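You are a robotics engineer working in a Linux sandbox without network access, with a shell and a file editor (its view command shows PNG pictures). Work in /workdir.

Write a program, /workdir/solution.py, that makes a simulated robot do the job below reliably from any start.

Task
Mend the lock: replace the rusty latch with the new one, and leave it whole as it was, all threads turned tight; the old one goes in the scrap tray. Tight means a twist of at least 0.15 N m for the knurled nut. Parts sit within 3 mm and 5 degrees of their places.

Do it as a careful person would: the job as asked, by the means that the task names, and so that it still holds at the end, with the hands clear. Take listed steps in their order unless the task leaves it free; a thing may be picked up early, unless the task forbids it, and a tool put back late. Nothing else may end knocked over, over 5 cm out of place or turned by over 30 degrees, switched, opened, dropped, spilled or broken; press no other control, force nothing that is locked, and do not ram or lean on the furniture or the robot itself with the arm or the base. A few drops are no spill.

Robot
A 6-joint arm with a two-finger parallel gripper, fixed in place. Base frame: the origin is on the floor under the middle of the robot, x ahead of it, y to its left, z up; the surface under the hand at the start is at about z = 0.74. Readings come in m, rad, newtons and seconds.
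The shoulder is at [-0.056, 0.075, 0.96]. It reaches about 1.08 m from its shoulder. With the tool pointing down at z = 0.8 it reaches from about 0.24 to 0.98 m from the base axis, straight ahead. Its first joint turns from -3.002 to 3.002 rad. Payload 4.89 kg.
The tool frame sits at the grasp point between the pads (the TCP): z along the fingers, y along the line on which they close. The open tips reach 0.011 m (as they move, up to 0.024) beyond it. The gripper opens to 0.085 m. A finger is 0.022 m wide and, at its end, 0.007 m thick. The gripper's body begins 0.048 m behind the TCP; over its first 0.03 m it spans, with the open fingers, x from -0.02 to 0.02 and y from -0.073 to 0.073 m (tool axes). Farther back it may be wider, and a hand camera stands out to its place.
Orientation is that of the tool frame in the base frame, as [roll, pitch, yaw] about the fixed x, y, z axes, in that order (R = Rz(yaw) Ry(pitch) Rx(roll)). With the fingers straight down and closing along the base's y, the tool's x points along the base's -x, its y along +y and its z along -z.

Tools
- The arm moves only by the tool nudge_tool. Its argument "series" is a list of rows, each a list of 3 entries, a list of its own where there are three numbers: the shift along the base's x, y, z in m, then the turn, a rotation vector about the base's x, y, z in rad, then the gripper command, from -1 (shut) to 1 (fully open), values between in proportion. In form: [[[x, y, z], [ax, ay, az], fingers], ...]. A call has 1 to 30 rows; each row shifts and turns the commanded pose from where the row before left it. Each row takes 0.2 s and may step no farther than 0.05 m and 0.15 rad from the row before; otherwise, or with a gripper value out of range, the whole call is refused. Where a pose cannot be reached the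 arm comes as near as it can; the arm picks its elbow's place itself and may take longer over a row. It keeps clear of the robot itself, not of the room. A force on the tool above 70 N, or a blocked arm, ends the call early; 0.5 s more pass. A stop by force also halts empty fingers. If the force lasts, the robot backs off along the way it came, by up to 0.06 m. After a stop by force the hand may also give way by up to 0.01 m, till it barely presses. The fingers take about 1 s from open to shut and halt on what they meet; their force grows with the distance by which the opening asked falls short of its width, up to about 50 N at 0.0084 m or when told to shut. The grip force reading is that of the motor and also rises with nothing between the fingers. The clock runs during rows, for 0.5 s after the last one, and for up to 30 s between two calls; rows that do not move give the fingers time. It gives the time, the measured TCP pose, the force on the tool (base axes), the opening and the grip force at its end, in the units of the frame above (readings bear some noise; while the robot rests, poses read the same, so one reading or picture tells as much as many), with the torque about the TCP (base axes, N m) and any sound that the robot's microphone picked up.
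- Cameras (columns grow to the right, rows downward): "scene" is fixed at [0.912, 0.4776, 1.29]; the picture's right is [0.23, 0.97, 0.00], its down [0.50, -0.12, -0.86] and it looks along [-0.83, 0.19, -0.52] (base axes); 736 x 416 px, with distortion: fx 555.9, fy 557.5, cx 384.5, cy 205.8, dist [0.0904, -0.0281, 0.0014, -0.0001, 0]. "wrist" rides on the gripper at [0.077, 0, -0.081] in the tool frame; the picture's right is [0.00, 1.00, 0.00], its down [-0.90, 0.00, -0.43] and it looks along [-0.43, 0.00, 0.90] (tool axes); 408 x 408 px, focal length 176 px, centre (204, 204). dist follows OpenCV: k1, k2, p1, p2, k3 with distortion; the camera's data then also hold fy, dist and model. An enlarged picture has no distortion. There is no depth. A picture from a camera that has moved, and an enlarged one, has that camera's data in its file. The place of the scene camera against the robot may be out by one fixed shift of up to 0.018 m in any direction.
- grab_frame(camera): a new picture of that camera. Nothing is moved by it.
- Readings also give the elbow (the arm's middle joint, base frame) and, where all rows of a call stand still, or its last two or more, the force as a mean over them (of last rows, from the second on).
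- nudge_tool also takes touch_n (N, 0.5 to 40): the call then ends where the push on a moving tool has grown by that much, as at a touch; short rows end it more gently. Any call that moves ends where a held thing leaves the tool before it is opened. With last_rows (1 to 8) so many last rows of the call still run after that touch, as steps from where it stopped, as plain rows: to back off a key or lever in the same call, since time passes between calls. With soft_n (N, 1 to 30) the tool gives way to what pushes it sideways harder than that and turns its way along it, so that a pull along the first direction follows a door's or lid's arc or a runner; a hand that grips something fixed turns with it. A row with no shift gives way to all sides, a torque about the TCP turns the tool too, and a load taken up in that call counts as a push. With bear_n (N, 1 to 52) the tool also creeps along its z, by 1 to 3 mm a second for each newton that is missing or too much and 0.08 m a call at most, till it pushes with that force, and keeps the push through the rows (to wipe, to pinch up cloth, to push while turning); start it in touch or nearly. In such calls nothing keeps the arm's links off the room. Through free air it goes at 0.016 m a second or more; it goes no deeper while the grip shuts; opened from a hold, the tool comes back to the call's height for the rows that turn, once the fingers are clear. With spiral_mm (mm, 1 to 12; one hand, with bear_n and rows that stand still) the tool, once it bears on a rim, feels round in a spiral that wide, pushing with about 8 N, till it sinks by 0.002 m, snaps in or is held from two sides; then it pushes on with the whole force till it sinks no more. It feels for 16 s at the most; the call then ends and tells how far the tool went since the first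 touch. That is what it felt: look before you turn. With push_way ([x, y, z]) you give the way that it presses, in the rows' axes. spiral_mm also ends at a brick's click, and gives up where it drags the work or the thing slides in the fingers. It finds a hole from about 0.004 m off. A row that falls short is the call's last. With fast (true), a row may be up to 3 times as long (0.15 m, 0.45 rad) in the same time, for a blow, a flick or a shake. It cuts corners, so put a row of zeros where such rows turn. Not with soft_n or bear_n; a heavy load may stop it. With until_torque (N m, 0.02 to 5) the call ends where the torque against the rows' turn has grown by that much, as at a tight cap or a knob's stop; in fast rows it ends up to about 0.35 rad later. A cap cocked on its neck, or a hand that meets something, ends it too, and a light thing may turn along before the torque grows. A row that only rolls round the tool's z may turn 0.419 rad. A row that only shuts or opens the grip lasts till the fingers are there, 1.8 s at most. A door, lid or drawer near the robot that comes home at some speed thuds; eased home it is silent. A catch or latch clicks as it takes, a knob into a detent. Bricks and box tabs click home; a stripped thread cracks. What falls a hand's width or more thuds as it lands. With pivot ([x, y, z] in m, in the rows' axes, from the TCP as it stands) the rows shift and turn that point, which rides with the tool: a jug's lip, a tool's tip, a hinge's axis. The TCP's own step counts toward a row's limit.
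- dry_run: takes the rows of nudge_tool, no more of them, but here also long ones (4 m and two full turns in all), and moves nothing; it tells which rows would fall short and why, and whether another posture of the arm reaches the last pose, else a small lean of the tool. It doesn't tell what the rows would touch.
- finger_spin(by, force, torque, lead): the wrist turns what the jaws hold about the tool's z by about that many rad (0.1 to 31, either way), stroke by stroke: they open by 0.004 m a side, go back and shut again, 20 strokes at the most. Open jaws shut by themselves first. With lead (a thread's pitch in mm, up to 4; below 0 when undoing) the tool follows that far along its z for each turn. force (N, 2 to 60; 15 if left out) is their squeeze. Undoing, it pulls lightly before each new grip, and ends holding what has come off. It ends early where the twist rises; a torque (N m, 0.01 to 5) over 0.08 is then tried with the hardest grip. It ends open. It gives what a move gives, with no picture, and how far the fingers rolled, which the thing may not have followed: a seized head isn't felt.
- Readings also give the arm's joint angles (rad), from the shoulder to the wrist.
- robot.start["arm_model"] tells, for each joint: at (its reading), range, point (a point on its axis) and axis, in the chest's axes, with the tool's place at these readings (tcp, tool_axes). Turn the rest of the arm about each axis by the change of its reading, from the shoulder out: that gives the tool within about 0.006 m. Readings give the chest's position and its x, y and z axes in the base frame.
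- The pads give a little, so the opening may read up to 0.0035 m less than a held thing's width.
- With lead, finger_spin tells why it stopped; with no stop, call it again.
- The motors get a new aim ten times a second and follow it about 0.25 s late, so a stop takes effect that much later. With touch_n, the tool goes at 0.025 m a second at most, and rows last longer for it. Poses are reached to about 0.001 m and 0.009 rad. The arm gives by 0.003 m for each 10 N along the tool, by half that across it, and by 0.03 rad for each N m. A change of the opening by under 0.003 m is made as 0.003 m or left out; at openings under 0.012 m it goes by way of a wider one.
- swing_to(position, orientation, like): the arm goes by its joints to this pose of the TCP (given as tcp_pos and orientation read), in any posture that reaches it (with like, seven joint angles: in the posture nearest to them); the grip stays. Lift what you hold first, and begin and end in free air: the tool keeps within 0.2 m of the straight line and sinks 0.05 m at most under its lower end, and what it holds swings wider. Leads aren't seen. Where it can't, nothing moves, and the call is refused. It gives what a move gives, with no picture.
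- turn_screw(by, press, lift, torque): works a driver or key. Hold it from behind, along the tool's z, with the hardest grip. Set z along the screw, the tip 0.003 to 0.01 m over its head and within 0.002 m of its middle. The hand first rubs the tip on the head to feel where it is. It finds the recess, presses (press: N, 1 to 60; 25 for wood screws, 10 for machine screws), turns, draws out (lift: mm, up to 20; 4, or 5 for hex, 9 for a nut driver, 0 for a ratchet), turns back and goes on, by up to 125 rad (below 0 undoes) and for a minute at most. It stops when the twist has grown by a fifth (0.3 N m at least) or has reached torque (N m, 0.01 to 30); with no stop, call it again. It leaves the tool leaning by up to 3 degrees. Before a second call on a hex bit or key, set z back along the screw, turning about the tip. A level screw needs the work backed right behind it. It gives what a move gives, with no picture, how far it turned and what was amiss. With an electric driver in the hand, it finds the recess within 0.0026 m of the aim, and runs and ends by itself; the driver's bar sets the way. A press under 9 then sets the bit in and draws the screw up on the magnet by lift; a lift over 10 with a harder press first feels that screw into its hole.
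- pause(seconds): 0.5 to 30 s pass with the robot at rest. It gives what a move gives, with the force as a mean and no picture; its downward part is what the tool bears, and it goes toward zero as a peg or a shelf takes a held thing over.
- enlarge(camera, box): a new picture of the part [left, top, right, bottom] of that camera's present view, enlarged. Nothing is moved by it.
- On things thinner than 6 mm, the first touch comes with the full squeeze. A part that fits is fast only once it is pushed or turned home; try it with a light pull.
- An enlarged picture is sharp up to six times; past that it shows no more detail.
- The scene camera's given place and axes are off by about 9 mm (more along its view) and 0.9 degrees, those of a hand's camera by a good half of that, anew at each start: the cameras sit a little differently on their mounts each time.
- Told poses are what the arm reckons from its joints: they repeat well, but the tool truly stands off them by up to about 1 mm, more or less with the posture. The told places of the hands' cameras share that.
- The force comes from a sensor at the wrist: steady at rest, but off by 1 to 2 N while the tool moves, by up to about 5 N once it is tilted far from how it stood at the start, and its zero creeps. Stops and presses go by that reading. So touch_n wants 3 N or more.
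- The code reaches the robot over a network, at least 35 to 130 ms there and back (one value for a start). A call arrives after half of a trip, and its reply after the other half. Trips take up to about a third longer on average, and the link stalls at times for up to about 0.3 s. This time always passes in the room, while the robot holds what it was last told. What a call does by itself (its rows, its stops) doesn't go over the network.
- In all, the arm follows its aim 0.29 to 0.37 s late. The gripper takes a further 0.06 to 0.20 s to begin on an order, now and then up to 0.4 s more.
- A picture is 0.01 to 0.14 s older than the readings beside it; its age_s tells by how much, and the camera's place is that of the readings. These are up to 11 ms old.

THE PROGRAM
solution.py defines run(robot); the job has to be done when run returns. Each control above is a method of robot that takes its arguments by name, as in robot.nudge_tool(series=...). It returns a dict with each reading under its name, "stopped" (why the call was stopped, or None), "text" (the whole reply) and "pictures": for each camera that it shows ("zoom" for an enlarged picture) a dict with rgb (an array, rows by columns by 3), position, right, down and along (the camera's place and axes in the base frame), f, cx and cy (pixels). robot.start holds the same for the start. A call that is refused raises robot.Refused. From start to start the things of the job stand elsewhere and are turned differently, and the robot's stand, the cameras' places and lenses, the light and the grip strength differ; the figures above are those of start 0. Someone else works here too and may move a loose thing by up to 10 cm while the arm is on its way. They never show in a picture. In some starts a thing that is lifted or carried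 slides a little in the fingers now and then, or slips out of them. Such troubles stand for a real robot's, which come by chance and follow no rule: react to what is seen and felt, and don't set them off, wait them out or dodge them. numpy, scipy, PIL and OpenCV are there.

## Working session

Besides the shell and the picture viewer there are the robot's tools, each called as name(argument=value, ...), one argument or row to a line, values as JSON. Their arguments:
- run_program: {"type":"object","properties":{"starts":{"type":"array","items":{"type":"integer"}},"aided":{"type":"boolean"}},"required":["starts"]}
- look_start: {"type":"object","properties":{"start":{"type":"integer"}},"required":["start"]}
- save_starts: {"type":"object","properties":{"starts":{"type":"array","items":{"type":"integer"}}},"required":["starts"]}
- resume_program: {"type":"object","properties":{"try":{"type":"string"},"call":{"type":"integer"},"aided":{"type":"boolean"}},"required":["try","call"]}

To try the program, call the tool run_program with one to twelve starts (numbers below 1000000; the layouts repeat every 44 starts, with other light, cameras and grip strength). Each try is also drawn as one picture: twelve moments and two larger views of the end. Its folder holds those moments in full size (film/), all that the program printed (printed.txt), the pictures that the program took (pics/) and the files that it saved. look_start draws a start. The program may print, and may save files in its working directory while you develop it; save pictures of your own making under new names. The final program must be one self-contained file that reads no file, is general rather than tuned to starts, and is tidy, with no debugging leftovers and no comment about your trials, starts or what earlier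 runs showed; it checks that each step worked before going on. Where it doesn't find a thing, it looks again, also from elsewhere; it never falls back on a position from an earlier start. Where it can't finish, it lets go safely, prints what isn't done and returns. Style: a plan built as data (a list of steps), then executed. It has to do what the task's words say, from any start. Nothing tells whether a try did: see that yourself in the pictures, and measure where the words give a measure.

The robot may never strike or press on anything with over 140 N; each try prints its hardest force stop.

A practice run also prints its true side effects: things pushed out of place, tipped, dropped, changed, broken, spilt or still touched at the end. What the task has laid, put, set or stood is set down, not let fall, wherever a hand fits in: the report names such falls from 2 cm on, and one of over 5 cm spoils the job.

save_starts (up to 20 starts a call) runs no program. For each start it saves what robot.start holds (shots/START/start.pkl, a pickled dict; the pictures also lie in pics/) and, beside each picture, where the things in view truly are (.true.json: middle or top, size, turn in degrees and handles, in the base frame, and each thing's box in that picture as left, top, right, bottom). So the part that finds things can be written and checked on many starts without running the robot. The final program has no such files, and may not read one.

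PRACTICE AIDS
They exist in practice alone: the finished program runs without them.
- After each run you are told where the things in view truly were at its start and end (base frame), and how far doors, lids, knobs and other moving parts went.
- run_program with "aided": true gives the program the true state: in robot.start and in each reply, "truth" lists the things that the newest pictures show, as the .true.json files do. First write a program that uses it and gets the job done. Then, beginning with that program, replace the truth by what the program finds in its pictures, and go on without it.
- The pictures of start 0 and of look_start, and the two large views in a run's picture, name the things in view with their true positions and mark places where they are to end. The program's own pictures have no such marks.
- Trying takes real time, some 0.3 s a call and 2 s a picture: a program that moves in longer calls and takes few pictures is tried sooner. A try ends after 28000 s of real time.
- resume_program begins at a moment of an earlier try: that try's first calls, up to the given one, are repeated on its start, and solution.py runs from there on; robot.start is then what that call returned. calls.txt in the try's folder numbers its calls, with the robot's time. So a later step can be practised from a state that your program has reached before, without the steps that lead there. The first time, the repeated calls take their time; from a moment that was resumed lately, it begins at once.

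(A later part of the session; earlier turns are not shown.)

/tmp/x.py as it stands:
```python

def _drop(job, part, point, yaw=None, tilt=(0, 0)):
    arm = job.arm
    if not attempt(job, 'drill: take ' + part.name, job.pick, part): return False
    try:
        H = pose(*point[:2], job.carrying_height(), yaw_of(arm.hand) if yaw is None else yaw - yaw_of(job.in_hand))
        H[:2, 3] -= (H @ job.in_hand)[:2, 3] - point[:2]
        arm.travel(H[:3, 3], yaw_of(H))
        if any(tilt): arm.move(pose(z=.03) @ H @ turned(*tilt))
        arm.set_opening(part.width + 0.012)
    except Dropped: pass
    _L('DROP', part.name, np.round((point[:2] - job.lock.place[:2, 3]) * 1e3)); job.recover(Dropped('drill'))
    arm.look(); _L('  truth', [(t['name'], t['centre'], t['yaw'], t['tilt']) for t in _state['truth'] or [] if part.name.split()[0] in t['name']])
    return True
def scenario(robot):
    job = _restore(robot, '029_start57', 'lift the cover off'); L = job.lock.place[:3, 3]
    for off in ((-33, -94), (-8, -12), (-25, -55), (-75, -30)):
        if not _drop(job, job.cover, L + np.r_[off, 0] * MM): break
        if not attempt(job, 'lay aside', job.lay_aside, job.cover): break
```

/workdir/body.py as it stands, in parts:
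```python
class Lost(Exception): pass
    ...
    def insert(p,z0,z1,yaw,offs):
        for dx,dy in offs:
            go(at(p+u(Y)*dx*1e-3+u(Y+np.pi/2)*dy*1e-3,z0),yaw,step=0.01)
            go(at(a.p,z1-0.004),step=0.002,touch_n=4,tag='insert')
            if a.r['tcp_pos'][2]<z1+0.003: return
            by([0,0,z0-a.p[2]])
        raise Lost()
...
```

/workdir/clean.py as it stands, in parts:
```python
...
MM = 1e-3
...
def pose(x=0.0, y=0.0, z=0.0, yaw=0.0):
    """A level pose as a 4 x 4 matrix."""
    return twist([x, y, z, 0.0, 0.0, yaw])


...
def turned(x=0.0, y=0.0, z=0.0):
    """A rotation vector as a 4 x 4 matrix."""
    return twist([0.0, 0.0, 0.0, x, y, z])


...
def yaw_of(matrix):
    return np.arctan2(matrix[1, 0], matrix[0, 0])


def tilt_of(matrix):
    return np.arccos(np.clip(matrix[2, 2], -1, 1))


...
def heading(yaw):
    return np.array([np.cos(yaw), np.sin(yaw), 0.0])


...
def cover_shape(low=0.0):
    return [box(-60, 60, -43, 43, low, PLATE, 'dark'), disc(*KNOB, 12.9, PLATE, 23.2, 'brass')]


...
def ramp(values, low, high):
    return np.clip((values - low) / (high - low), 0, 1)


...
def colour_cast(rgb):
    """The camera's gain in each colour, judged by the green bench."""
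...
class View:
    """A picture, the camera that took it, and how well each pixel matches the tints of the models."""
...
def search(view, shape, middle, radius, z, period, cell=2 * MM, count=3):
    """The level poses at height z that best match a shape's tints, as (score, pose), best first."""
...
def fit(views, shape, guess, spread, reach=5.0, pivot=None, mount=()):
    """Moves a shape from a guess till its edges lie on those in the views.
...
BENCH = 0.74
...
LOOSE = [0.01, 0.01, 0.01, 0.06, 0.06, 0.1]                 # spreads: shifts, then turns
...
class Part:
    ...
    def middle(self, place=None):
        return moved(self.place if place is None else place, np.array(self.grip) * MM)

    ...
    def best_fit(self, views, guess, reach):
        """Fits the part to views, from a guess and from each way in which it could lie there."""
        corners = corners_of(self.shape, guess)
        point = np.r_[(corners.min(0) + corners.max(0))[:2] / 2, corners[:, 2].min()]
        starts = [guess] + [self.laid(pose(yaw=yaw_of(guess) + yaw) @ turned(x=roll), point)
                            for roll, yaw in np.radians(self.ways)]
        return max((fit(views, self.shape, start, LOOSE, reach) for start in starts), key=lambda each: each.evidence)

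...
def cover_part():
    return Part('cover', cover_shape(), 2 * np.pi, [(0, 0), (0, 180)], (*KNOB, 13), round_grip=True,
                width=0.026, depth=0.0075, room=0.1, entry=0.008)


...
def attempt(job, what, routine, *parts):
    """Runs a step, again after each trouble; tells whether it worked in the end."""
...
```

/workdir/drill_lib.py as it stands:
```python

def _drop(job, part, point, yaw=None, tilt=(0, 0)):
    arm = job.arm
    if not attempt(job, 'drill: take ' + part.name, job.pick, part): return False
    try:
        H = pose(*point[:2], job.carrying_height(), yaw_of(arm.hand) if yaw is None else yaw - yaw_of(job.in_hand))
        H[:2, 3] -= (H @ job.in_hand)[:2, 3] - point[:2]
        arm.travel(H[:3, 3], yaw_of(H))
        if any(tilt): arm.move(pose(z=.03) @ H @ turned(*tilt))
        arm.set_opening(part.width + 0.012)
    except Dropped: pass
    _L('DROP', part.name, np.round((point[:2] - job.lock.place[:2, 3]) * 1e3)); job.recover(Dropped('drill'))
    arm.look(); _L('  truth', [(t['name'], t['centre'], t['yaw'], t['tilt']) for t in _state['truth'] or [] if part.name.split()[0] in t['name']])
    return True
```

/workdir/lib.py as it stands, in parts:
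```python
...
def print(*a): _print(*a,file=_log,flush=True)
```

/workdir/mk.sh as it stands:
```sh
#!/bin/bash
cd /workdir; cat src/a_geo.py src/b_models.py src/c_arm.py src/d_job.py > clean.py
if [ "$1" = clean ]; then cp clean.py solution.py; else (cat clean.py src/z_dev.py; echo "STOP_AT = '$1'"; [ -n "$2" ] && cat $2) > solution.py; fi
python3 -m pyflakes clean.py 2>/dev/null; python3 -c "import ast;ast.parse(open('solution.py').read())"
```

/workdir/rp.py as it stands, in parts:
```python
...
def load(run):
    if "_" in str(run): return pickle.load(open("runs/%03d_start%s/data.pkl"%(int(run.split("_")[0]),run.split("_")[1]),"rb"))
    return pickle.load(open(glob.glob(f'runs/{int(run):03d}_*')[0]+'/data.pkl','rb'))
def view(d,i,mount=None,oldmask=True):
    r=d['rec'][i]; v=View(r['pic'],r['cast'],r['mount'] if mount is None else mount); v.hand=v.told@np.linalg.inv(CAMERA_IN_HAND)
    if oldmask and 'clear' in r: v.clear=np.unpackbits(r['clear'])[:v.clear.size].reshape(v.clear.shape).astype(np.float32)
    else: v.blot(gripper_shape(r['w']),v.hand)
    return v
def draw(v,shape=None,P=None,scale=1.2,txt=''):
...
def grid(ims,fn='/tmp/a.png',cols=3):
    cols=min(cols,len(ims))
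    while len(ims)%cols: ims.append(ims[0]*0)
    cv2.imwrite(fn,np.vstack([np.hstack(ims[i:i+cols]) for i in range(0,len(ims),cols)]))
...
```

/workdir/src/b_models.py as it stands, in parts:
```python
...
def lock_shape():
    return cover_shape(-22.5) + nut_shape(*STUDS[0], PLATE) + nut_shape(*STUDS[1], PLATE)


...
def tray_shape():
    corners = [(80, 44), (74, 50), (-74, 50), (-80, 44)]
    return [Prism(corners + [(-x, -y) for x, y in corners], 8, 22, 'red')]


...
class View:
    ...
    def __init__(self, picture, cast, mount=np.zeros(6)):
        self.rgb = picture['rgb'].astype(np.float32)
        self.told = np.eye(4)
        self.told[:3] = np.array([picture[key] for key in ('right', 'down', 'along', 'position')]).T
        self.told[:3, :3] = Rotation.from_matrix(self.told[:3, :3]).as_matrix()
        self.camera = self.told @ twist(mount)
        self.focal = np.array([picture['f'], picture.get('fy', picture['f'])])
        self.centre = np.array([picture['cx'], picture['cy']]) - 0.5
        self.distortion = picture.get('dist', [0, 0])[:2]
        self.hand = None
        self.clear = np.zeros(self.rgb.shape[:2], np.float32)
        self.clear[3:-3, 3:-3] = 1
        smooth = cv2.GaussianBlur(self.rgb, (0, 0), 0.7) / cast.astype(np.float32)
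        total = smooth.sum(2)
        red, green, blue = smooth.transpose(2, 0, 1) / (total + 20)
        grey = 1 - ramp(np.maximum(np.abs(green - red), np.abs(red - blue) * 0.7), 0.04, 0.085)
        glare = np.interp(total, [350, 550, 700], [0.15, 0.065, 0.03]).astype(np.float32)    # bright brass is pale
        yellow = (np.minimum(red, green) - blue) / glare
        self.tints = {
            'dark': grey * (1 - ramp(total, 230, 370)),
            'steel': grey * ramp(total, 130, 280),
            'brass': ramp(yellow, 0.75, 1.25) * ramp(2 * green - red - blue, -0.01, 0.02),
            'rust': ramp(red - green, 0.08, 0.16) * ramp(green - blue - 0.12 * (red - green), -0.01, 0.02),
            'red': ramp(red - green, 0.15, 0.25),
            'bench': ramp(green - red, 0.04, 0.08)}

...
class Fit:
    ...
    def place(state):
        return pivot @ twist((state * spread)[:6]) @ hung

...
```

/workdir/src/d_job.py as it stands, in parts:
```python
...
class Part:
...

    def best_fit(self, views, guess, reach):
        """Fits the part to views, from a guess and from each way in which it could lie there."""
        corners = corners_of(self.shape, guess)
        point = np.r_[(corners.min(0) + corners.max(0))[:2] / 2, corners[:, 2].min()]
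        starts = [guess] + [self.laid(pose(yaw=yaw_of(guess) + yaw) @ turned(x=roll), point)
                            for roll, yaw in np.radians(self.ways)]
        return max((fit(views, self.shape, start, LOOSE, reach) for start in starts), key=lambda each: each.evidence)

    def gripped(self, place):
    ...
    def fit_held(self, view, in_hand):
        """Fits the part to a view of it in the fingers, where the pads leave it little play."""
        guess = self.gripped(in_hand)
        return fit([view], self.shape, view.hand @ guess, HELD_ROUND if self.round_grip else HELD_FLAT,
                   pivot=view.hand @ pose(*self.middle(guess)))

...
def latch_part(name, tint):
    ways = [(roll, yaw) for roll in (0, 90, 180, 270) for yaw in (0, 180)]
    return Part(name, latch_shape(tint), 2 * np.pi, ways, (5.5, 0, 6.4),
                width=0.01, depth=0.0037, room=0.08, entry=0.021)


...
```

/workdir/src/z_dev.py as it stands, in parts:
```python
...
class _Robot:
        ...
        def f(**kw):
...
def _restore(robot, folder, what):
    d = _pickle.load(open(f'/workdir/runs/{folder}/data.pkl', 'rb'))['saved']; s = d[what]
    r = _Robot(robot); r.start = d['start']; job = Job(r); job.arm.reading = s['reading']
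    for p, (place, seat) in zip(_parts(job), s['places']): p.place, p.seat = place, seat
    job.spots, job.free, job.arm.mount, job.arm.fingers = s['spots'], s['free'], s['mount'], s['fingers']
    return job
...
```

View /tmp/a.png

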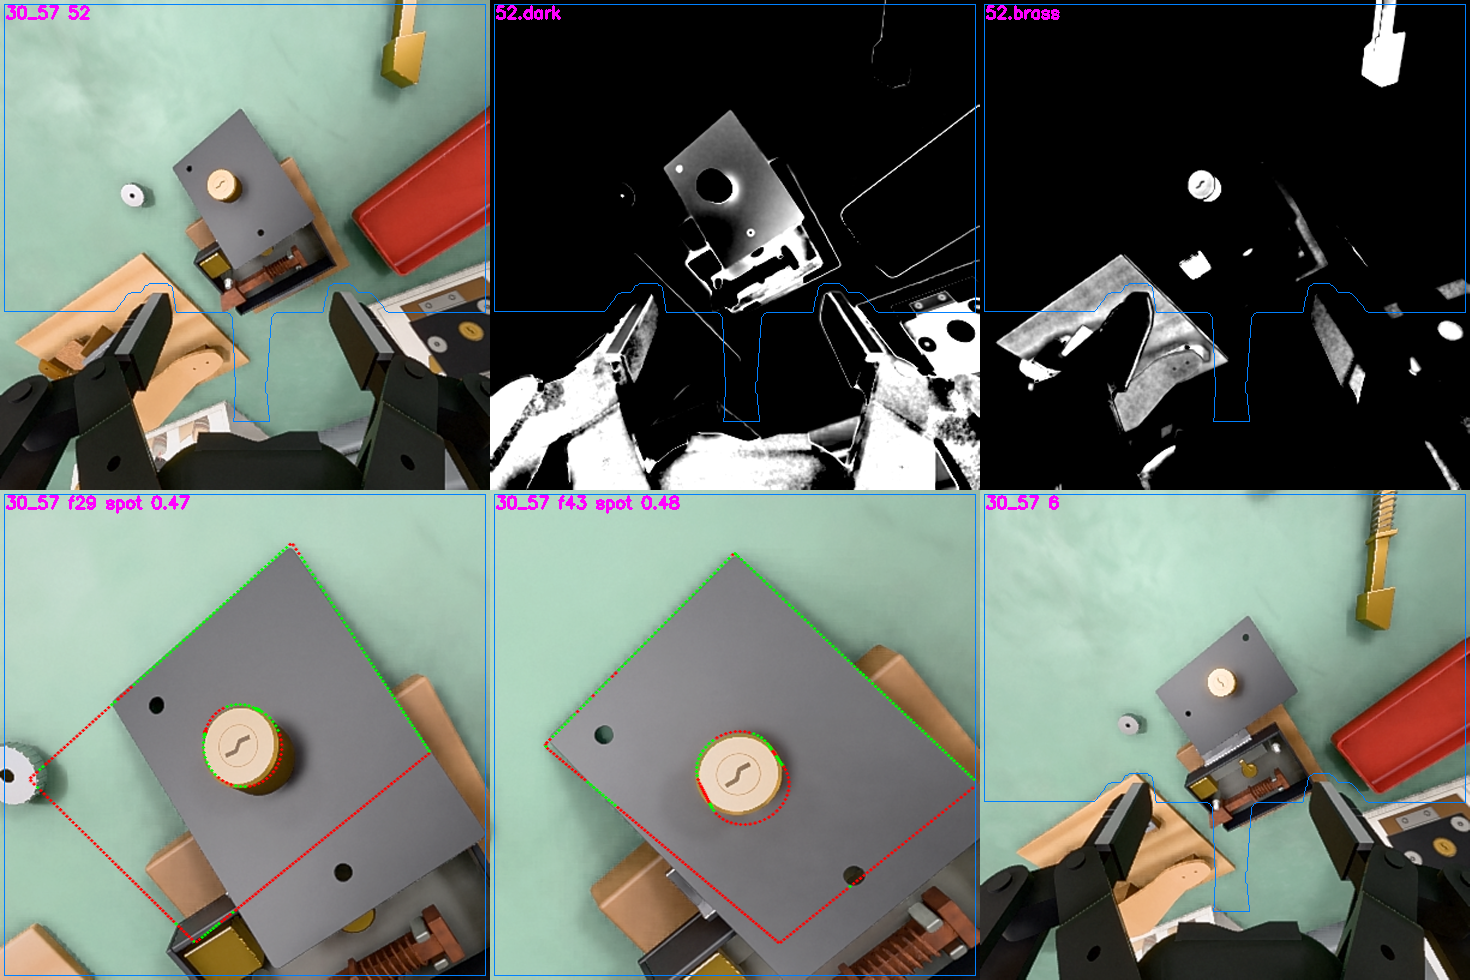

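```bash
cd /workdir; cat t_scene.py | head -40; cat reg.py; cat > /tmp/t1.py <<'EOF'
import sys; sys.path.insert(0,'/workdir')
from rp import *
import clean
d=load('30_57')
cov=cover_part()
def retint(v,cast,lo,hi):
    smooth = cv2.GaussianBlur(v.rgb, (0, 0), 0.7) / cast.astype(np.float32)
    total = smooth.sum(2)
    red, green, blue = smooth.transpose(2, 0, 1) / (total + 20)
    grey = 1 - ramp(np.maximum(np.abs(green - red), np.abs(red - blue) * 0.7), 0.04, 0.085)
    v.tints['dark']=grey*(1-ramp(total,lo,hi))
for lo,hi in ((230,370),(420,560),(900,1000)):
  print(lo,hi)
  for i in (6,13,36,52,59,66,70,74):
    v=view(d,i); retint(v,d['rec'][i]['cast'],lo,hi)
    hits=[h for z in BENCH+np.array([0,.021,.045]) for h in search(v,cov.shape,(.44,.63),.2,z,cov.period)]
    hits.sort(key=lambda h:-h[0])
    print(' ',i,' '.join(f'{s:.2f}@{T[0,3]:.3f},{T[1,3]:.3f},{T[2,3]:.2f},{np.degrees(yaw_of(T)):.0f}' for s,T in hits[:4]))
EOF
python3 /tmp/t1.py
```

```text
from v2 import *
import pickle,json,time,sys
np.set_printoptions(precision=2,suppress=True,linewidth=170)
for i in range(int(sys.argv[1]),44,2):
    d=pickle.load(open(f'shots/{i}/start.pkl','rb')); T={}
    for c in('scene','wrist'):
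        t=json.load(open(f'shots/{i}/pics/000_{c}.true.json')); t=t if isinstance(t,list) else t.get('things',t)
        for x in t: T.setdefault(x['name'],x)
    C=np.array(T['lock cover']['centre']); o=f'{i:2d}'
    for c in('scene','wrist'):
        p=d['pictures'][c]; cast=colour_cast(p['rgb']); v=View(p,cast)
        if c=='wrist': v.blot(gripper_shape(.085),hand_pose(d))
        t0=time.time(); F=search(v,lock_shape(),(0.2,0),1.0,.782,2*np.pi,4*MM)
        o+=f' | {cast} '+' '.join(f"{s:.2f}:{np.linalg.norm(P[:2,3]-C[:2])*1e3:4.0f}" for s,P in F)+f" y{np.degrees(nearest_angle(yaw_of(F[0][1])-np.radians(T['lock cover']['yaw']),0)):4.0f}"
    print(o,round(time.time()-t0,1),flush=True)
"""reg.py name run_start... : refit recorded fits with the present code and compare"""
import sys
from rp import *
from multiprocessing import Pool
PARTS={'nut':nut_part,'cover':cover_part,'rusty latch':lambda:latch_part('rusty latch','rust'),'new latch':lambda:latch_part('new latch','brass')}
def P(T): return f"({T[0,3]*1e3:.1f} {T[1,3]*1e3:.1f} {T[2,3]*1e3:.1f} | " + ' '.join(f'{a:.0f}' for a in Rotation.from_matrix(T[:3, :3]).as_euler('xyz', degrees=True)) + ')'
def one(run):
    d=load(run); out=[]
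    for n,f in enumerate(d['fits']):
        if f['name']!=sys.argv[1] or f['who']=='calibrate': continue
        part=PARTS[f['name']](); vs=[view(d,i) for i in f['ids']]
        if f['who']=='inspect':
            r=fit(vs,part.shape,f['guess'],HELD,pivot=vs[0].hand@pose(*part.middle(np.linalg.inv(vs[0].hand)@f['guess'])))
        else: r=part.best_fit(vs,f['guess'],5 if f['who']=='locate' else 8)
        o=f['out']; dd=np.linalg.norm(r.place[:3,3]-o[0][:3,3])*1e3
        if abs(r.share-o[1])>.02 or dd>.3: out.append(f"{run} f{n} {f['who']:8s}{o[1]:.2f} {P(o[0])} -> {r.share:.2f} {P(r.place)}")
    return out
if __name__=='__main__':
    with Pool(2,maxtasksperchild=1) as p:
        for o in p.imap(one,sys.argv[2:]):
            if o: print('\n'.join(o))
230 370
  6 0.52@0.476,0.650,0.79,-175 0.52@0.500,0.678,0.76,15 0.49@0.506,0.692,0.74,75 0.46@0.456,0.690,0.74,-45
  13 0.56@0.500,0.682,0.76,50 0.55@0.514,0.686,0.74,-10 0.53@0.490,0.672,0.79,50 0.45@0.282,0.602,0.76,-145
  36 0.45@0.452,0.680,0.79,15 0.42@0.460,0.686,0.76,15 0.37@0.448,0.682,0.74,140 0.32@0.468,0.684,0.74,-45
  52 0.51@0.450,0.620,0.76,0 0.51@0.490,0.666,0.76,175 0.51@0.440,0.610,0.74,160 0.50@0.506,0.690,0.74,55
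  59 0.54@0.492,0.668,0.76,175 0.54@0.486,0.662,0.79,180 0.52@0.440,0.608,0.74,165 0.52@0.498,0.674,0.74,175
  66 0.65@0.420,0.622,0.79,75 0.63@0.442,0.622,0.76,75 0.60@0.496,0.668,0.76,180 0.59@0.456,0.622,0.74,75
  70 0.54@0.438,0.628,0.74,95 0.53@0.498,0.680,0.74,180 0.53@0.438,0.618,0.76,90 0.52@0.498,0.680,0.76,65
  74 0.56@0.502,0.670,0.74,-150 0.55@0.498,0.668,0.76,-150 0.54@0.496,0.666,0.79,-130 0.52@0.442,0.606,0.76,-165
420 560
  6 0.55@0.424,0.602,0.74,0 0.53@0.488,0.666,0.76,175 0.52@0.484,0.664,0.79,40 0.50@0.506,0.692,0.74,75
  13 0.58@0.494,0.668,0.76,180 0.57@0.506,0.690,0.74,60 0.54@0.482,0.656,0.79,180 0.46@0.282,0.602,0.76,-145
  36 0.58@0.448,0.686,0.79,45 0.53@0.452,0.684,0.76,45 0.47@0.444,0.664,0.79,170 0.47@0.458,0.674,0.74,-120
  52 0.69@0.438,0.620,0.76,85 0.62@0.450,0.622,0.74,20 0.60@0.434,0.616,0.79,85 0.57@0.494,0.678,0.76,75
  59 0.68@0.438,0.620,0.76,85 0.65@0.436,0.618,0.79,85 0.64@0.450,0.620,0.74,20 0.61@0.490,0.668,0.76,175
  66 0.65@0.420,0.622,0.79,75 0.63@0.438,0.622,0.76,70 0.62@0.496,0.670,0.76,180 0.61@0.514,0.672,0.74,175
  70 0.72@0.438,0.630,0.74,95 0.70@0.438,0.618,0.76,90 0.61@0.438,0.606,0.79,90 0.55@0.498,0.682,0.74,180
  74 0.68@0.438,0.622,0.76,90 0.68@0.438,0.622,0.79,90 0.65@0.498,0.668,0.76,-145 0.62@0.440,0.618,0.74,95
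900 1000
  6 0.55@0.424,0.602,0.74,0 0.54@0.490,0.678,0.76,90 0.53@0.484,0.664,0.79,40 0.52@0.506,0.692,0.74,75
  13 0.58@0.492,0.668,0.76,180 0.57@0.506,0.690,0.74,60 0.54@0.482,0.656,0.79,180 0.47@0.424,0.602,0.74,0
  36 0.57@0.448,0.686,0.79,45 0.51@0.452,0.684,0.76,45 0.48@0.458,0.674,0.74,-120 0.48@0.444,0.664,0.79,170
  52 0.69@0.438,0.620,0.76,85 0.63@0.440,0.610,0.74,160 0.59@0.434,0.618,0.79,85 0.57@0.494,0.678,0.76,75
  59 0.68@0.438,0.620,0.76,85 0.65@0.436,0.618,0.79,85 0.64@0.440,0.618,0.74,95 0.61@0.490,0.668,0.76,175
  66 0.65@0.420,0.622,0.79,75 0.63@0.438,0.622,0.76,70 0.62@0.496,0.670,0.76,180 0.61@0.514,0.672,0.74,175
  70 0.72@0.438,0.628,0.74,95 0.70@0.438,0.618,0.76,90 0.61@0.438,0.606,0.79,90 0.56@0.498,0.680,0.74,180
  74 0.67@0.438,0.622,0.79,90 0.66@0.438,0.622,0.76,90 0.64@0.498,0.668,0.76,-145 0.61@0.500,0.672,0.74,180
```

```bash
cd /workdir; cat > /tmp/t2.py <<'EOF'
import sys,time; sys.path.insert(0,'/workdir')
from rp import *
import clean
d=load('30_57')
cov=cover_part()
def P(T): return f"({T[0,3]*1e3:.0f} {T[1,3]*1e3:.0f} {T[2,3]*1e3:.0f} | " + ' '.join(f'{a:.0f}' for a in Rotation.from_matrix(T[:3, :3]).as_euler('xyz', degrees=True)) + ')'
def retint(v,cast,lo,hi):
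    smooth = cv2.GaussianBlur(v.rgb, (0, 0), 0.7) / cast.astype(np.float32)
    total = smooth.sum(2)
    red, green, blue = smooth.transpose(2, 0, 1) / (total + 20)
    grey = 1 - ramp(np.maximum(np.abs(green - red), np.abs(red - blue) * 0.7), 0.04, 0.085)
    v.tints['dark']=grey*(1-ramp(total,lo,hi))
WIDE=[.015,.015,.015,.25,.25,.15]
def tilted(part,views,guess,reach):
    mid=part.middle(guess)
    starts=[pose(*mid)@turned(*(0.35*heading(a)))@pose(*-mid)@guess for a in yaw_of(guess)+np.arange(4)*np.pi/2]
    return max((fit(views,part.shape,s,LOOSE,reach) for s in starts),key=lambda f:f.evidence)
for i in (6,13,36,52,59,66,70,74):
    v=view(d,i); retint(v,d['rec'][i]['cast'],420,560)
    hits=[h for z in BENCH+np.array([0,.021,.045]) for h in search(v,cov.shape,(.44,.63),.2,z,cov.period)]
    hits.sort(key=lambda h:-h[0])
    for s,g in hits[:3]:
        a=cov.best_fit([v],g,8); b=cov.best_fit([v],a.place,8); c=fit([v],cov.shape,a.place,WIDE,12); t0=time.time(); e=tilted(cov,[v],g,8); t=time.time()-t0
        print(i,f'{s:.2f}',' '.join(f'{x.share:.2f}{P(x.place)}' for x in (a,b,c,e)),f'{t:.1f}')
EOF
python3 /tmp/t2.py
```

```text
6 0.55 0.85(424 601 751 | 15 -1 2) 0.87(424 601 752 | 16 -1 2) 0.87(424 601 752 | 16 -1 2) 0.86(424 601 752 | 16 -1 2) 0.1
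6 0.53 0.37(485 663 771 | -3 -4 -2) 0.37(484 660 778 | -7 -4 -2) 0.38(484 654 787 | -9 3 2) 0.38(490 664 773 | 18 5 167) 0.1
6 0.52 0.30(490 669 776 | 0 -4 41) 0.31(490 670 775 | 0 -6 41) 0.30(493 674 769 | 2 -7 39) 0.31(494 663 774 | -21 5 45) 0.1
13 0.58 0.53(496 667 772 | 4 8 178) 0.53(496 667 772 | 4 8 178) 0.50(486 659 790 | 12 8 175) 0.51(487 663 786 | 16 9 173) 0.1
13 0.57 0.36(510 695 742 | -6 -4 62) 0.37(512 696 740 | -9 -5 59) 0.37(516 702 728 | 5 -10 57) 0.45(517 705 721 | 1 -22 59) 0.1
13 0.54 0.50(484 655 794 | 5 6 178) 0.50(484 656 792 | 7 7 177) 0.51(486 659 790 | 12 8 175) 0.52(486 659 790 | 13 7 174) 0.1
36 0.58 0.86(448 683 790 | 11 -8 47) 0.87(448 683 790 | 12 -8 47) 0.87(448 683 790 | 12 -8 47) 0.88(448 683 790 | 12 -8 47) 0.1
36 0.53 0.87(448 683 790 | 11 -8 47) 0.87(448 683 790 | 12 -8 47) 0.87(448 683 790 | 12 -8 47) 0.87(448 683 790 | 12 -8 47) 0.1
36 0.47 0.25(442 666 790 | -3 3 168) 0.25(443 666 792 | -5 3 169) 0.35(447 669 778 | -7 6 167) 0.30(445 671 786 | -17 3 172) 0.1
52 0.69 0.48(437 625 770 | 3 -15 88) 0.93(438 626 767 | -1 -27 92) 0.93(438 626 767 | -0 -27 92) 0.94(438 626 767 | -1 -27 92) 0.1
52 0.62 0.31(453 619 749 | 0 -1 8) 0.52(454 619 760 | -3 -9 5) 0.52(454 618 761 | -4 -9 5) 0.41(455 617 752 | -19 -2 7) 0.1
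52 0.60 0.51(437 625 771 | 3 -16 88) 0.93(438 626 767 | -0 -27 92) 0.93(438 626 767 | -0 -27 92) 0.94(438 626 767 | -1 -27 92) 0.1
59 0.68 0.72(438 625 767 | -0 -19 93) 0.92(438 626 768 | -0 -28 92) 0.92(438 626 768 | -0 -28 92) 0.92(438 626 767 | -0 -28 92) 0.1
59 0.65 0.63(439 623 774 | -2 -10 93) 0.91(438 626 767 | -0 -28 92) 0.92(438 626 768 | -0 -28 92) 0.92(438 626 768 | -0 -28 92) 0.1
59 0.64 0.43(454 619 742 | -0 -3 8) 0.52(455 617 749 | -1 -5 4) 0.53(454 617 761 | 2 -10 3) 0.50(450 614 721 | -15 20 2) 0.1
66 0.65 0.73(446 627 759 | 3 -18 84) 0.96(445 627 761 | 1 -26 92) 0.96(445 627 761 | 1 -26 92) 0.96(445 627 761 | 1 -26 92) 0.1
66 0.63 0.71(446 627 759 | 3 -18 84) 0.96(445 627 761 | 1 -26 92) 0.96(445 627 761 | 1 -26 92) 0.96(445 627 761 | 1 -26 92) 0.1
66 0.62 0.53(509 673 750 | 1 3 179) 0.52(511 674 747 | 1 3 179) 0.52(513 674 746 | 1 3 179) 0.54(512 673 746 | 3 -20 179) 0.1
70 0.72 0.66(438 629 760 | 1 -15 92) 0.96(438 626 767 | -1 -26 92) 0.96(438 626 767 | 1 -28 92) 0.96(438 626 767 | -1 -26 92) 0.1
70 0.70 0.65(438 628 761 | -2 -15 92) 0.96(438 626 767 | -1 -26 92) 0.96(438 626 767 | 1 -28 92) 0.96(438 626 767 | -1 -26 92) 0.1
70 0.61 0.64(440 620 782 | -9 9 -86) 0.71(439 624 773 | -6 20 -87) 0.82(438 626 767 | 0 28 -88) 0.96(438 626 767 | -1 -26 92) 0.1
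74 0.68 0.63(439 622 765 | -0 -13 94) 0.93(439 626 767 | -0 -28 93) 0.92(439 626 767 | -0 -28 93) 0.93(439 626 767 | -0 -28 93) 0.1
74 0.68 0.63(439 622 766 | -0 -12 94) 0.93(439 626 767 | -0 -28 93) 0.93(439 626 767 | -0 -28 93) 0.93(439 626 767 | -0 -28 93) 0.1
74 0.65 0.33(500 666 762 | -3 2 -146) 0.32(500 666 763 | -5 3 -146) 0.35(501 667 756 | -5 3 -150) 0.34(501 665 763 | 18 3 -147) 0.1
```

```bash
cd /workdir; cp -r src src_v4; python3 - <<'EOF'
p='src/d_job.py'; s=open(p).read()
s=s.replace('''    def best_fit(self, views, guess, reach):
''','''    def fit_loose(self, views, start, reach):
        """Fits the part to views, and goes on from there while it turns out to lean more."""
        for _ in range(3):
            found = fit(views, self.shape, start, LOOSE, reach)
            if tilt_of(np.linalg.inv(start) @ found.place) < 0.12:
                break
            start = found.place
        return found

    def best_fit(self, views, guess, reach):
''')
s=s.replace('''        return max((fit(views, self.shape, start, LOOSE, reach) for start in starts), key=lambda each: each.evidence)
''','''        return max((self.fit_loose(views, start, reach) for start in starts), key=lambda each: each.evidence)
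''')
open(p,'w').write(s)
p='src/b_models.py'; s=open(p).read()
s=s.replace("grey * (1 - ramp(total, 230, 370))","grey * (1 - ramp(total, 420, 560))")
open(p,'w').write(s)
EOF
./mk.sh
cat > reg.py <<'EOF'
"""reg.py run_start... : refit recorded fits with the present code and compare"""
import sys
from rp import *
from multiprocessing import Pool
PARTS={'nut':nut_part,'cover':cover_part,'rusty latch':lambda:latch_part('rusty latch','rust'),'new latch':lambda:latch_part('new latch','brass'),
 'lock':lambda:Part('lock', lock_shape(), 2 * np.pi, [(0, 180)]),'scrap tray':lambda:Part('scrap tray', tray_shape(), np.pi)}
def P(T): return f"({T[0,3]*1e3:.1f} {T[1,3]*1e3:.1f} {T[2,3]*1e3:.1f} | " + ' '.join(f'{a:.0f}' for a in Rotation.from_matrix(T[:3, :3]).as_euler('xyz', degrees=True)) + ')'
def one(run):
    d=load(run); out=[]
    for n,f in enumerate(d['fits']):
        if f['who']=='calibrate': continue
        part=PARTS[f['name']](); vs=[view(d,i) for i in f['ids']]
        if f['who']=='inspect':
            if f['name']!='cover': continue
            r=part.fit_held(vs[0],np.linalg.inv(vs[0].hand)@f['guess'])
        else: r=part.best_fit(vs,f['guess'],5 if f['who']=='locate' else 8)
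        o=f['out']; dd=np.linalg.norm(r.place[:3,3]-o[0][:3,3])*1e3
        if (abs(r.share-o[1])>.03 or dd>.25) and max(r.share,o[1])>.5: out.append(f"{run} f{n} {f['name'][:5]} {f['who']:8s}{o[1]:.2f} {P(o[0])} -> {r.share:.2f} {P(r.place)}")
    return out
if __name__=='__main__':
    with Pool(2,maxtasksperchild=1) as p:
        for o in p.imap(one,sys.argv[1:]):
            if o: print('\n'.join(o))
EOF
time python3 reg.py 29_57 29_59 29_60 29_61 29_62 29_63 29_64 29_66 29_67 29_73
```

```text
29_60 f0 lock spot    0.87 (508.6 755.7 778.7 | 1 -1 -0) -> 0.96 (507.1 753.9 783.1 | -0 0 0)
29_60 f1 lock confirm 0.83 (507.5 754.6 781.8 | 0 -0 0) -> 0.88 (507.1 754.2 782.7 | -0 0 0)
29_61 f0 lock spot    0.87 (501.0 745.5 789.9 | 1 0 0) -> 0.89 (500.9 745.2 790.3 | 0 0 0)
29_61 f1 lock confirm 0.79 (501.0 745.7 790.1 | 1 0 0) -> 0.86 (500.9 745.5 790.2 | 1 0 0)
29_67 f9 new l confirm 0.84 (262.7 513.2 734.9 | -7 3 81) -> 0.91 (262.8 513.1 734.5 | -6 3 81)
29_73 f18 cover locate  0.68 (455.4 799.2 781.8 | 0 0 -0) -> 0.72 (455.4 799.3 781.8 | -0 0 -0)
29_73 f32 cover locate  0.70 (455.1 799.6 781.7 | 0 0 -0) -> 0.62 (455.1 799.6 781.7 | -0 0 -0)
real	0m54.349s
user	1m44.557s
sys	0m0.786s
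```

```bash
cd /workdir; python3 rp.py 29_73:f18,f32; python3 - <<'EOF'
import sys; sys.path.insert(0,'/workdir')
from rp import *
d=load('29_73'); ims=[]
for n in (18,32):
    f=d['fits'][n]
    for i in f['ids']:
        v=view(d,i); ims.append(draw(v,cover_shape(),f['out'][0],scale=1.0,txt=str(i)))
for n in (18,32):
    f=d['fits'][n]
    for i in f['ids']:
        v=view(d,i); v.rgb=np.repeat(v.tints['dark'][:,:,None],3,2)*255; ims.append(draw(v,scale=1.0))
grid(ims,cols=4)
EOF
grep -h "cover" runs/02[79]_*/log.txt | grep "fit#" | grep "locate" | awk '{print $6=="" ? $5 : $7}' | sort | head -12 | tr '\n' ' '
```

```text
0.12 0.21 0.29 0.68 0.70 0.74 0.76 0.79 0.80 0.80 0.82 0.82 
```

View /tmp/a.png

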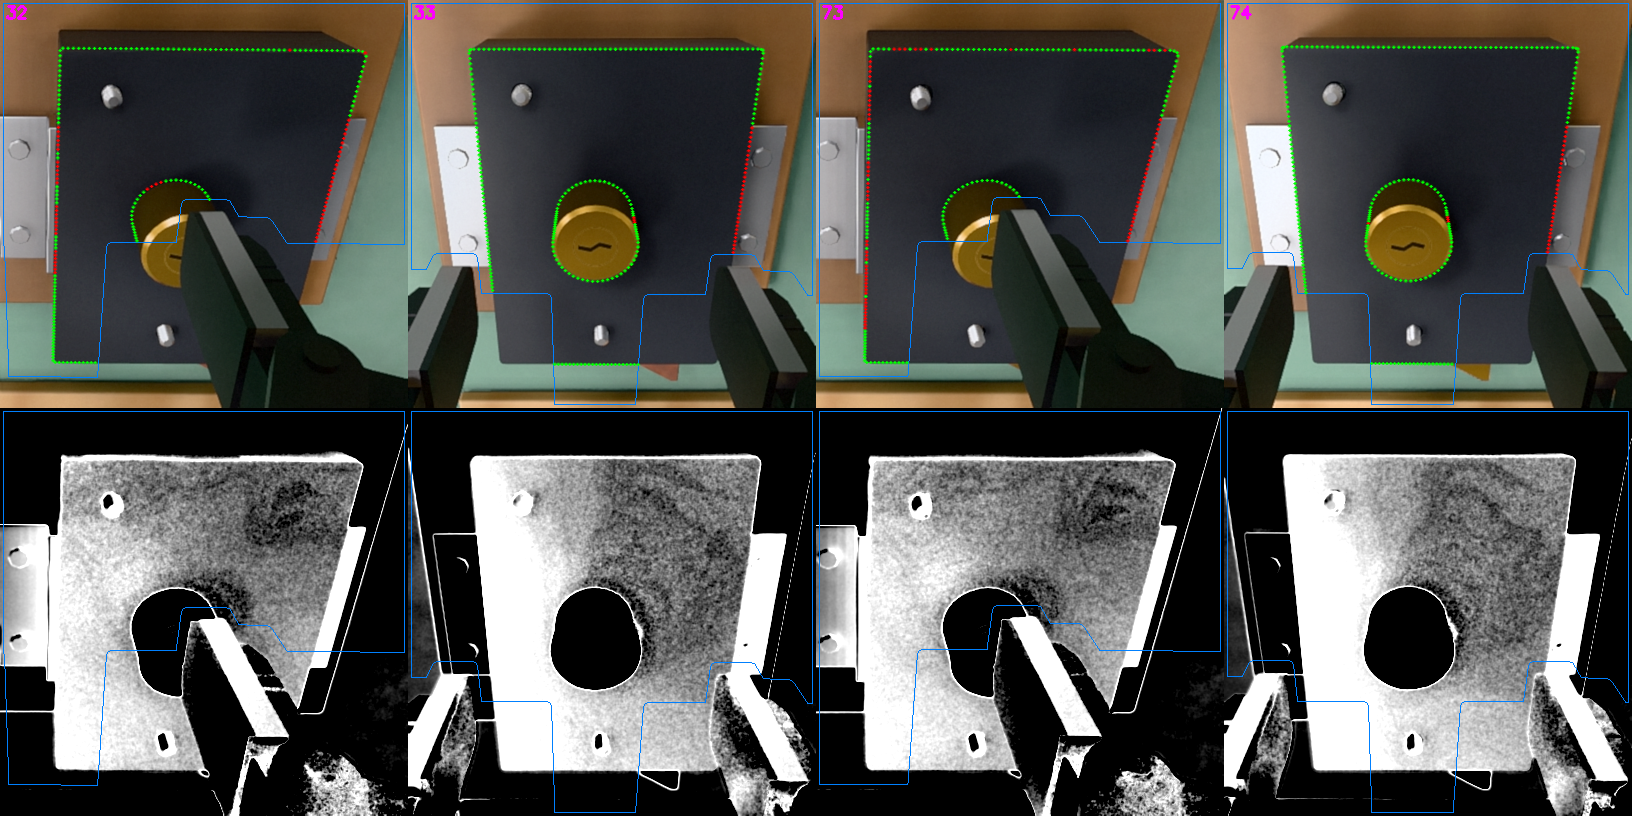

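```bash
cd /workdir; python3 - <<'EOF'
p='src/b_models.py'; s=open(p).read()
old=s[s.index("        grey = 1 - ramp("):s.index("            'brass': ramp")]
new='''        grey = 1 - ramp(np.maximum(np.abs(green - red), 0.7 * (red - blue)), 0.04, 0.085)
        dim = np.interp(total, [200, 420, 560], [1, 0.75, 0]).astype(np.float32)
        glare = np.interp(total, [350, 550, 700], [0.15, 0.065, 0.03]).astype(np.float32)    # bright brass is pale
        yellow = (np.minimum(red, green) - blue) / glare
        self.tints = {
            'dark': grey * dim,
            'steel': np.minimum(grey, 1 - ramp(0.7 * (blue - red), 0.04, 0.085)) * ramp(total, 130, 280),
'''
s=s.replace(old,new); open(p,'w').write(s)
EOF
./mk.sh; time python3 reg.py 29_57 29_59 29_60 29_61 29_62 29_63 29_64 29_66 29_67 29_73; sed -i 's/; retint(v,d\[.rec.\]\[i\]\[.cast.\],420,560)//' /tmp/t2.py; python3 /tmp/t2.py | cut -c1-48
```

```text
29_60 f0 lock spot    0.87 (508.6 755.7 778.7 | 1 -1 -0) -> 0.96 (507.1 753.9 783.1 | -0 0 0)
29_60 f1 lock confirm 0.83 (507.5 754.6 781.8 | 0 -0 0) -> 0.88 (507.1 754.2 782.7 | -0 0 0)
29_61 f0 lock spot    0.87 (501.0 745.5 789.9 | 1 0 0) -> 0.90 (500.9 745.2 790.3 | 0 0 0)
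29_61 f1 lock confirm 0.79 (501.0 745.7 790.1 | 1 0 0) -> 0.87 (500.9 745.5 790.3 | 1 0 0)
29_61 f21 cover locate  0.86 (505.0 749.8 782.0 | 0 0 -0) -> 0.93 (505.0 749.8 782.0 | 0 0 -0)
29_61 f35 cover locate  0.86 (504.8 750.0 782.0 | 0 0 -0) -> 0.91 (504.8 750.0 782.0 | 0 0 -0)
29_63 f32 cover locate  0.91 (505.2 749.9 782.2 | 0 0 -0) -> 0.95 (505.2 749.9 782.2 | 0 0 -0)
29_64 f18 cover locate  0.86 (454.4 700.7 781.6 | 0 -0 0) -> 0.96 (454.4 700.7 781.7 | 0 0 0)
29_64 f32 cover inspect 0.90 (454.3 701.4 812.1 | 0 -0 1) -> 0.93 (454.3 701.4 812.0 | 0 -0 1)
29_64 f34 cover locate  0.79 (453.9 700.3 782.0 | 0 -0 0) -> 0.91 (453.9 700.3 782.0 | 0 0 0)
29_66 f18 cover locate  0.88 (354.8 649.8 782.2 | 0 0 -0) -> 0.95 (354.8 649.8 782.1 | 0 0 -0)
29_66 f32 cover locate  0.80 (354.6 649.8 782.2 | 0 0 -0) -> 0.86 (354.6 649.8 782.2 | 0 0 -0)
29_67 f9 new l confirm 0.84 (262.7 513.2 734.9 | -7 3 81) -> 0.91 (262.8 513.1 734.5 | -6 3 81)
29_67 f18 cover locate  0.87 (505.6 650.0 782.2 | 0 0 0) -> 0.94 (505.6 650.0 782.2 | 0 0 0)
29_67 f32 cover locate  0.85 (505.9 649.6 782.2 | 0 -0 -0) -> 0.91 (505.9 649.6 782.2 | 0 -0 -0)
29_73 f0 lock spot    0.91 (450.9 799.6 779.8 | 0 0 -0) -> 0.98 (450.9 799.6 779.8 | 0 0 -0)
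29_73 f1 lock confirm 0.79 (451.1 799.6 779.6 | 0 -0 -0) -> 0.83 (451.1 799.6 779.6 | 0 -0 -0)
29_73 f18 cover locate  0.68 (455.4 799.2 781.8 | 0 0 -0) -> 0.81 (455.4 799.3 781.8 | 0 0 -0)
29_73 f31 cover inspect 0.96 (456.1 799.0 810.9 | 0 -0 -0) -> 0.99 (456.2 798.9 810.8 | 0 -0 -0)
29_73 f32 cover locate  0.70 (455.1 799.6 781.7 | 0 0 -0) -> 0.81 (455.1 799.7 781.8 | 0 0 -0)
6 0.53 0.38(485 663 771 | -3 -4 -2) 0.39(484 660
6 0.51 0.28(485 666 782 | 3 -1 40) 0.31(483 666 
6 0.49 0.88(424 601 752 | 16 -1 2) 0.88(424 601 
13 0.57 0.53(496 667 772 | 4 8 178) 0.53(496 667
13 0.55 0.39(510 696 740 | -5 -4 62) 0.38(513 69
13 0.54 0.36(501 688 762 | 2 -0 51) 0.39(503 689
36 0.55 0.87(448 683 790 | 12 -8 47) 0.87(448 68
36 0.50 0.86(448 683 790 | 11 -8 47) 0.87(448 68
36 0.44 0.50(452 676 744 | -12 8 -133) 0.51(452 
52 0.65 0.89(438 626 767 | -0 -27 92) 0.89(438 6
52 0.60 0.32(453 619 751 | -0 -3 7) 0.53(454 618
52 0.56 0.24(437 621 778 | 1 -2 67) 0.24(440 623
59 0.63 0.85(438 626 768 | -0 -28 92) 0.85(438 6
59 0.61 0.42(454 619 742 | -0 -3 8) 0.53(455 617
59 0.60 0.85(438 626 768 | -0 -28 92) 0.85(438 6
66 0.64 0.95(445 627 761 | 1 -26 92) 0.95(445 62
66 0.62 0.95(445 627 761 | 1 -26 92) 0.95(445 62
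66 0.62 0.53(509 673 750 | 1 3 179) 0.53(512 674
70 0.68 0.95(438 626 767 | 0 -28 92) 0.95(438 62
70 0.66 0.95(438 626 767 | 0 -28 92) 0.95(438 62
70 0.58 0.95(438 626 767 | 0 -28 92) 0.95(438 62
74 0.63 0.86(439 626 767 | -0 -28 93) 0.86(439 6
74 0.63 0.86(439 626 767 | -0 -28 93) 0.86(439 6
74 0.62 0.34(500 666 763 | -4 2 -146) 0.33(500 6
real	0m57.594s
user	1m43.365s
sys	0m0.656s
```

```bash
cd /workdir; cat > t_scene2.py <<'EOF'
from clean import *
import pickle,json,time,sys,glob
from multiprocessing import Pool
def one(i):
    d=pickle.load(open(f'shots/{i}/start.pkl','rb')); T={}
    for c in('scene','wrist'):
        t=json.load(open(f'shots/{i}/pics/000_{c}.true.json')); t=t if isinstance(t,list) else t.get('things',t)
        for x in t: T.setdefault(x['name'],x)
    C=np.array(T['lock cover']['centre']); o=f'{i:2d}'
    p=d['pictures']['scene']; v=View(p,colour_cast(p['rgb']))
    F=search(v,lock_shape(),(0.2,0),1.0,.782,2*np.pi,4*MM)
    return o+' '+' '.join(f"{s:.2f}:{np.linalg.norm(P[:2,3]-C[:2])*1e3:.0f}" for s,P in F[:2])
if __name__=='__main__':
    ids=sorted(int(f.split('/')[1]) for f in glob.glob('shots/*/start.pkl'))
    with Pool(2) as p: print(' | '.join(p.map(one,ids)))
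EOF
python3 t_scene2.py
```

```text
 0 0.65:8 0.46:309 |  1 0.66:23 0.51:257 |  2 0.79:9 0.51:201 |  3 0.72:19 0.48:132 |  4 0.72:9 0.48:187 |  5 0.69:8 0.50:397 |  6 0.75:13 0.49:241 |  7 0.67:8 0.45:24 |  8 0.68:14 0.48:39 |  9 0.67:15 0.50:402 | 10 0.68:14 0.50:255 | 11 0.62:29 0.41:394 | 12 0.75:14 0.52:234 | 13 0.59:19 0.50:344 | 14 0.72:38 0.44:41 | 15 0.74:7 0.52:251 | 16 0.71:14 0.56:302 | 17 0.76:15 0.51:211 | 18 0.74:10 0.37:14 | 19 0.71:32 0.48:232 | 20 0.65:30 0.44:279 | 21 0.68:19 0.51:43 | 22 0.73:11 0.49:248 | 23 0.62:36 0.44:194 | 24 0.74:28 0.48:304 | 25 0.68:18 0.47:46 | 26 0.71:29 0.60:60 | 27 0.62:17 0.48:37 | 28 0.65:4 0.59:286 | 29 0.64:9 0.56:37 | 30 0.62:9 0.47:35 | 31 0.60:13 0.44:26 | 32 0.70:15 0.60:378 | 33 0.69:40 0.61:68 | 34 0.73:9 0.50:161 | 35 0.57:16 0.44:434 | 36 0.72:33 0.46:277 | 37 0.71:18 0.50:179 | 38 0.50:29 0.45:314 | 39 0.78:15 0.52:221 | 40 0.61:29 0.50:59 | 41 0.63:2 0.45:273 | 42 0.66:7 0.57:264 | 43 0.70:20 0.49:27
```

```bash
cd /workdir; cat > d2.py <<'EOF'
def scenario(robot):
    job = _restore(robot, '029_start57', 'lift the cover off'); L = job.lock.place[:3, 3]
    for off in ((-25, -55), (-75, -30), (-50, -50), (10, -60), (-60, 0)):
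        if not _drop(job, job.cover, L + np.r_[off, 0] * MM): break
        if not attempt(job, 'lay aside', job.lay_aside, job.cover): break
EOF
cat drill_lib.py d2.py > /tmp/x.py; ./mk.sh '' /tmp/x.py
```

```text
(no output)
```

resume_program(
  try="029_start57",
  call=100,
  aided=true,
)

```text
start 57: the program ran to its end; ended at 1101 s after 378 calls; force stops 0; side effects: none; picture: runs/031_start57/film.png
truly, at the start (base frame, m): new latch middle [0.255, 0.584, 0.748], turned 65.0 degrees; lock cover middle [0.455, 0.7, 0.794], turned 0.0 degrees; knurled nut middle [0.408, 0.672, 0.791], turned 0.0 degrees; knurled nut middle [0.499, 0.697, 0.791], turned 0.0 degrees; rusty latch middle [0.476, 0.719, 0.769], turned 0.0 degrees; scrap tray top [0.268, 0.754, 0.744], turned -171.0 degrees
truly, at the end (base frame, m): new latch middle [0.255, 0.584, 0.748], turned 65.0 degrees; lock cover middle [0.444, 0.46, 0.752], turned -2.0 degrees; knurled nut middle [0.531, 0.559, 0.746], turned 145.0 degrees; knurled nut middle [0.303, 0.483, 0.746], turned -56.0 degrees; rusty latch middle [0.476, 0.719, 0.769], turned 0.0 degrees; scrap tray top [0.257, 0.767, 0.744], turned -163.0 degrees; shank middle [0.653, 0.69, 0.779], turned 0.0 degrees; scrap tray middle [0.257, 0.767, 0.751], turned -163.0 degrees; cork filler middle [0.759, 0.691, 0.762], turned 0.0 degrees; parts board middle [0.705, 0.74, 0.767], turned 0.0 degrees; leather sole middle [0.705, 0.799, 0.779], turned 0.0 degrees
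Trouble while trying to drill: take cover: it left the fingers
Trouble while trying to lay aside: it left the fingers
Trouble while trying to lay aside: it left the fingers
```

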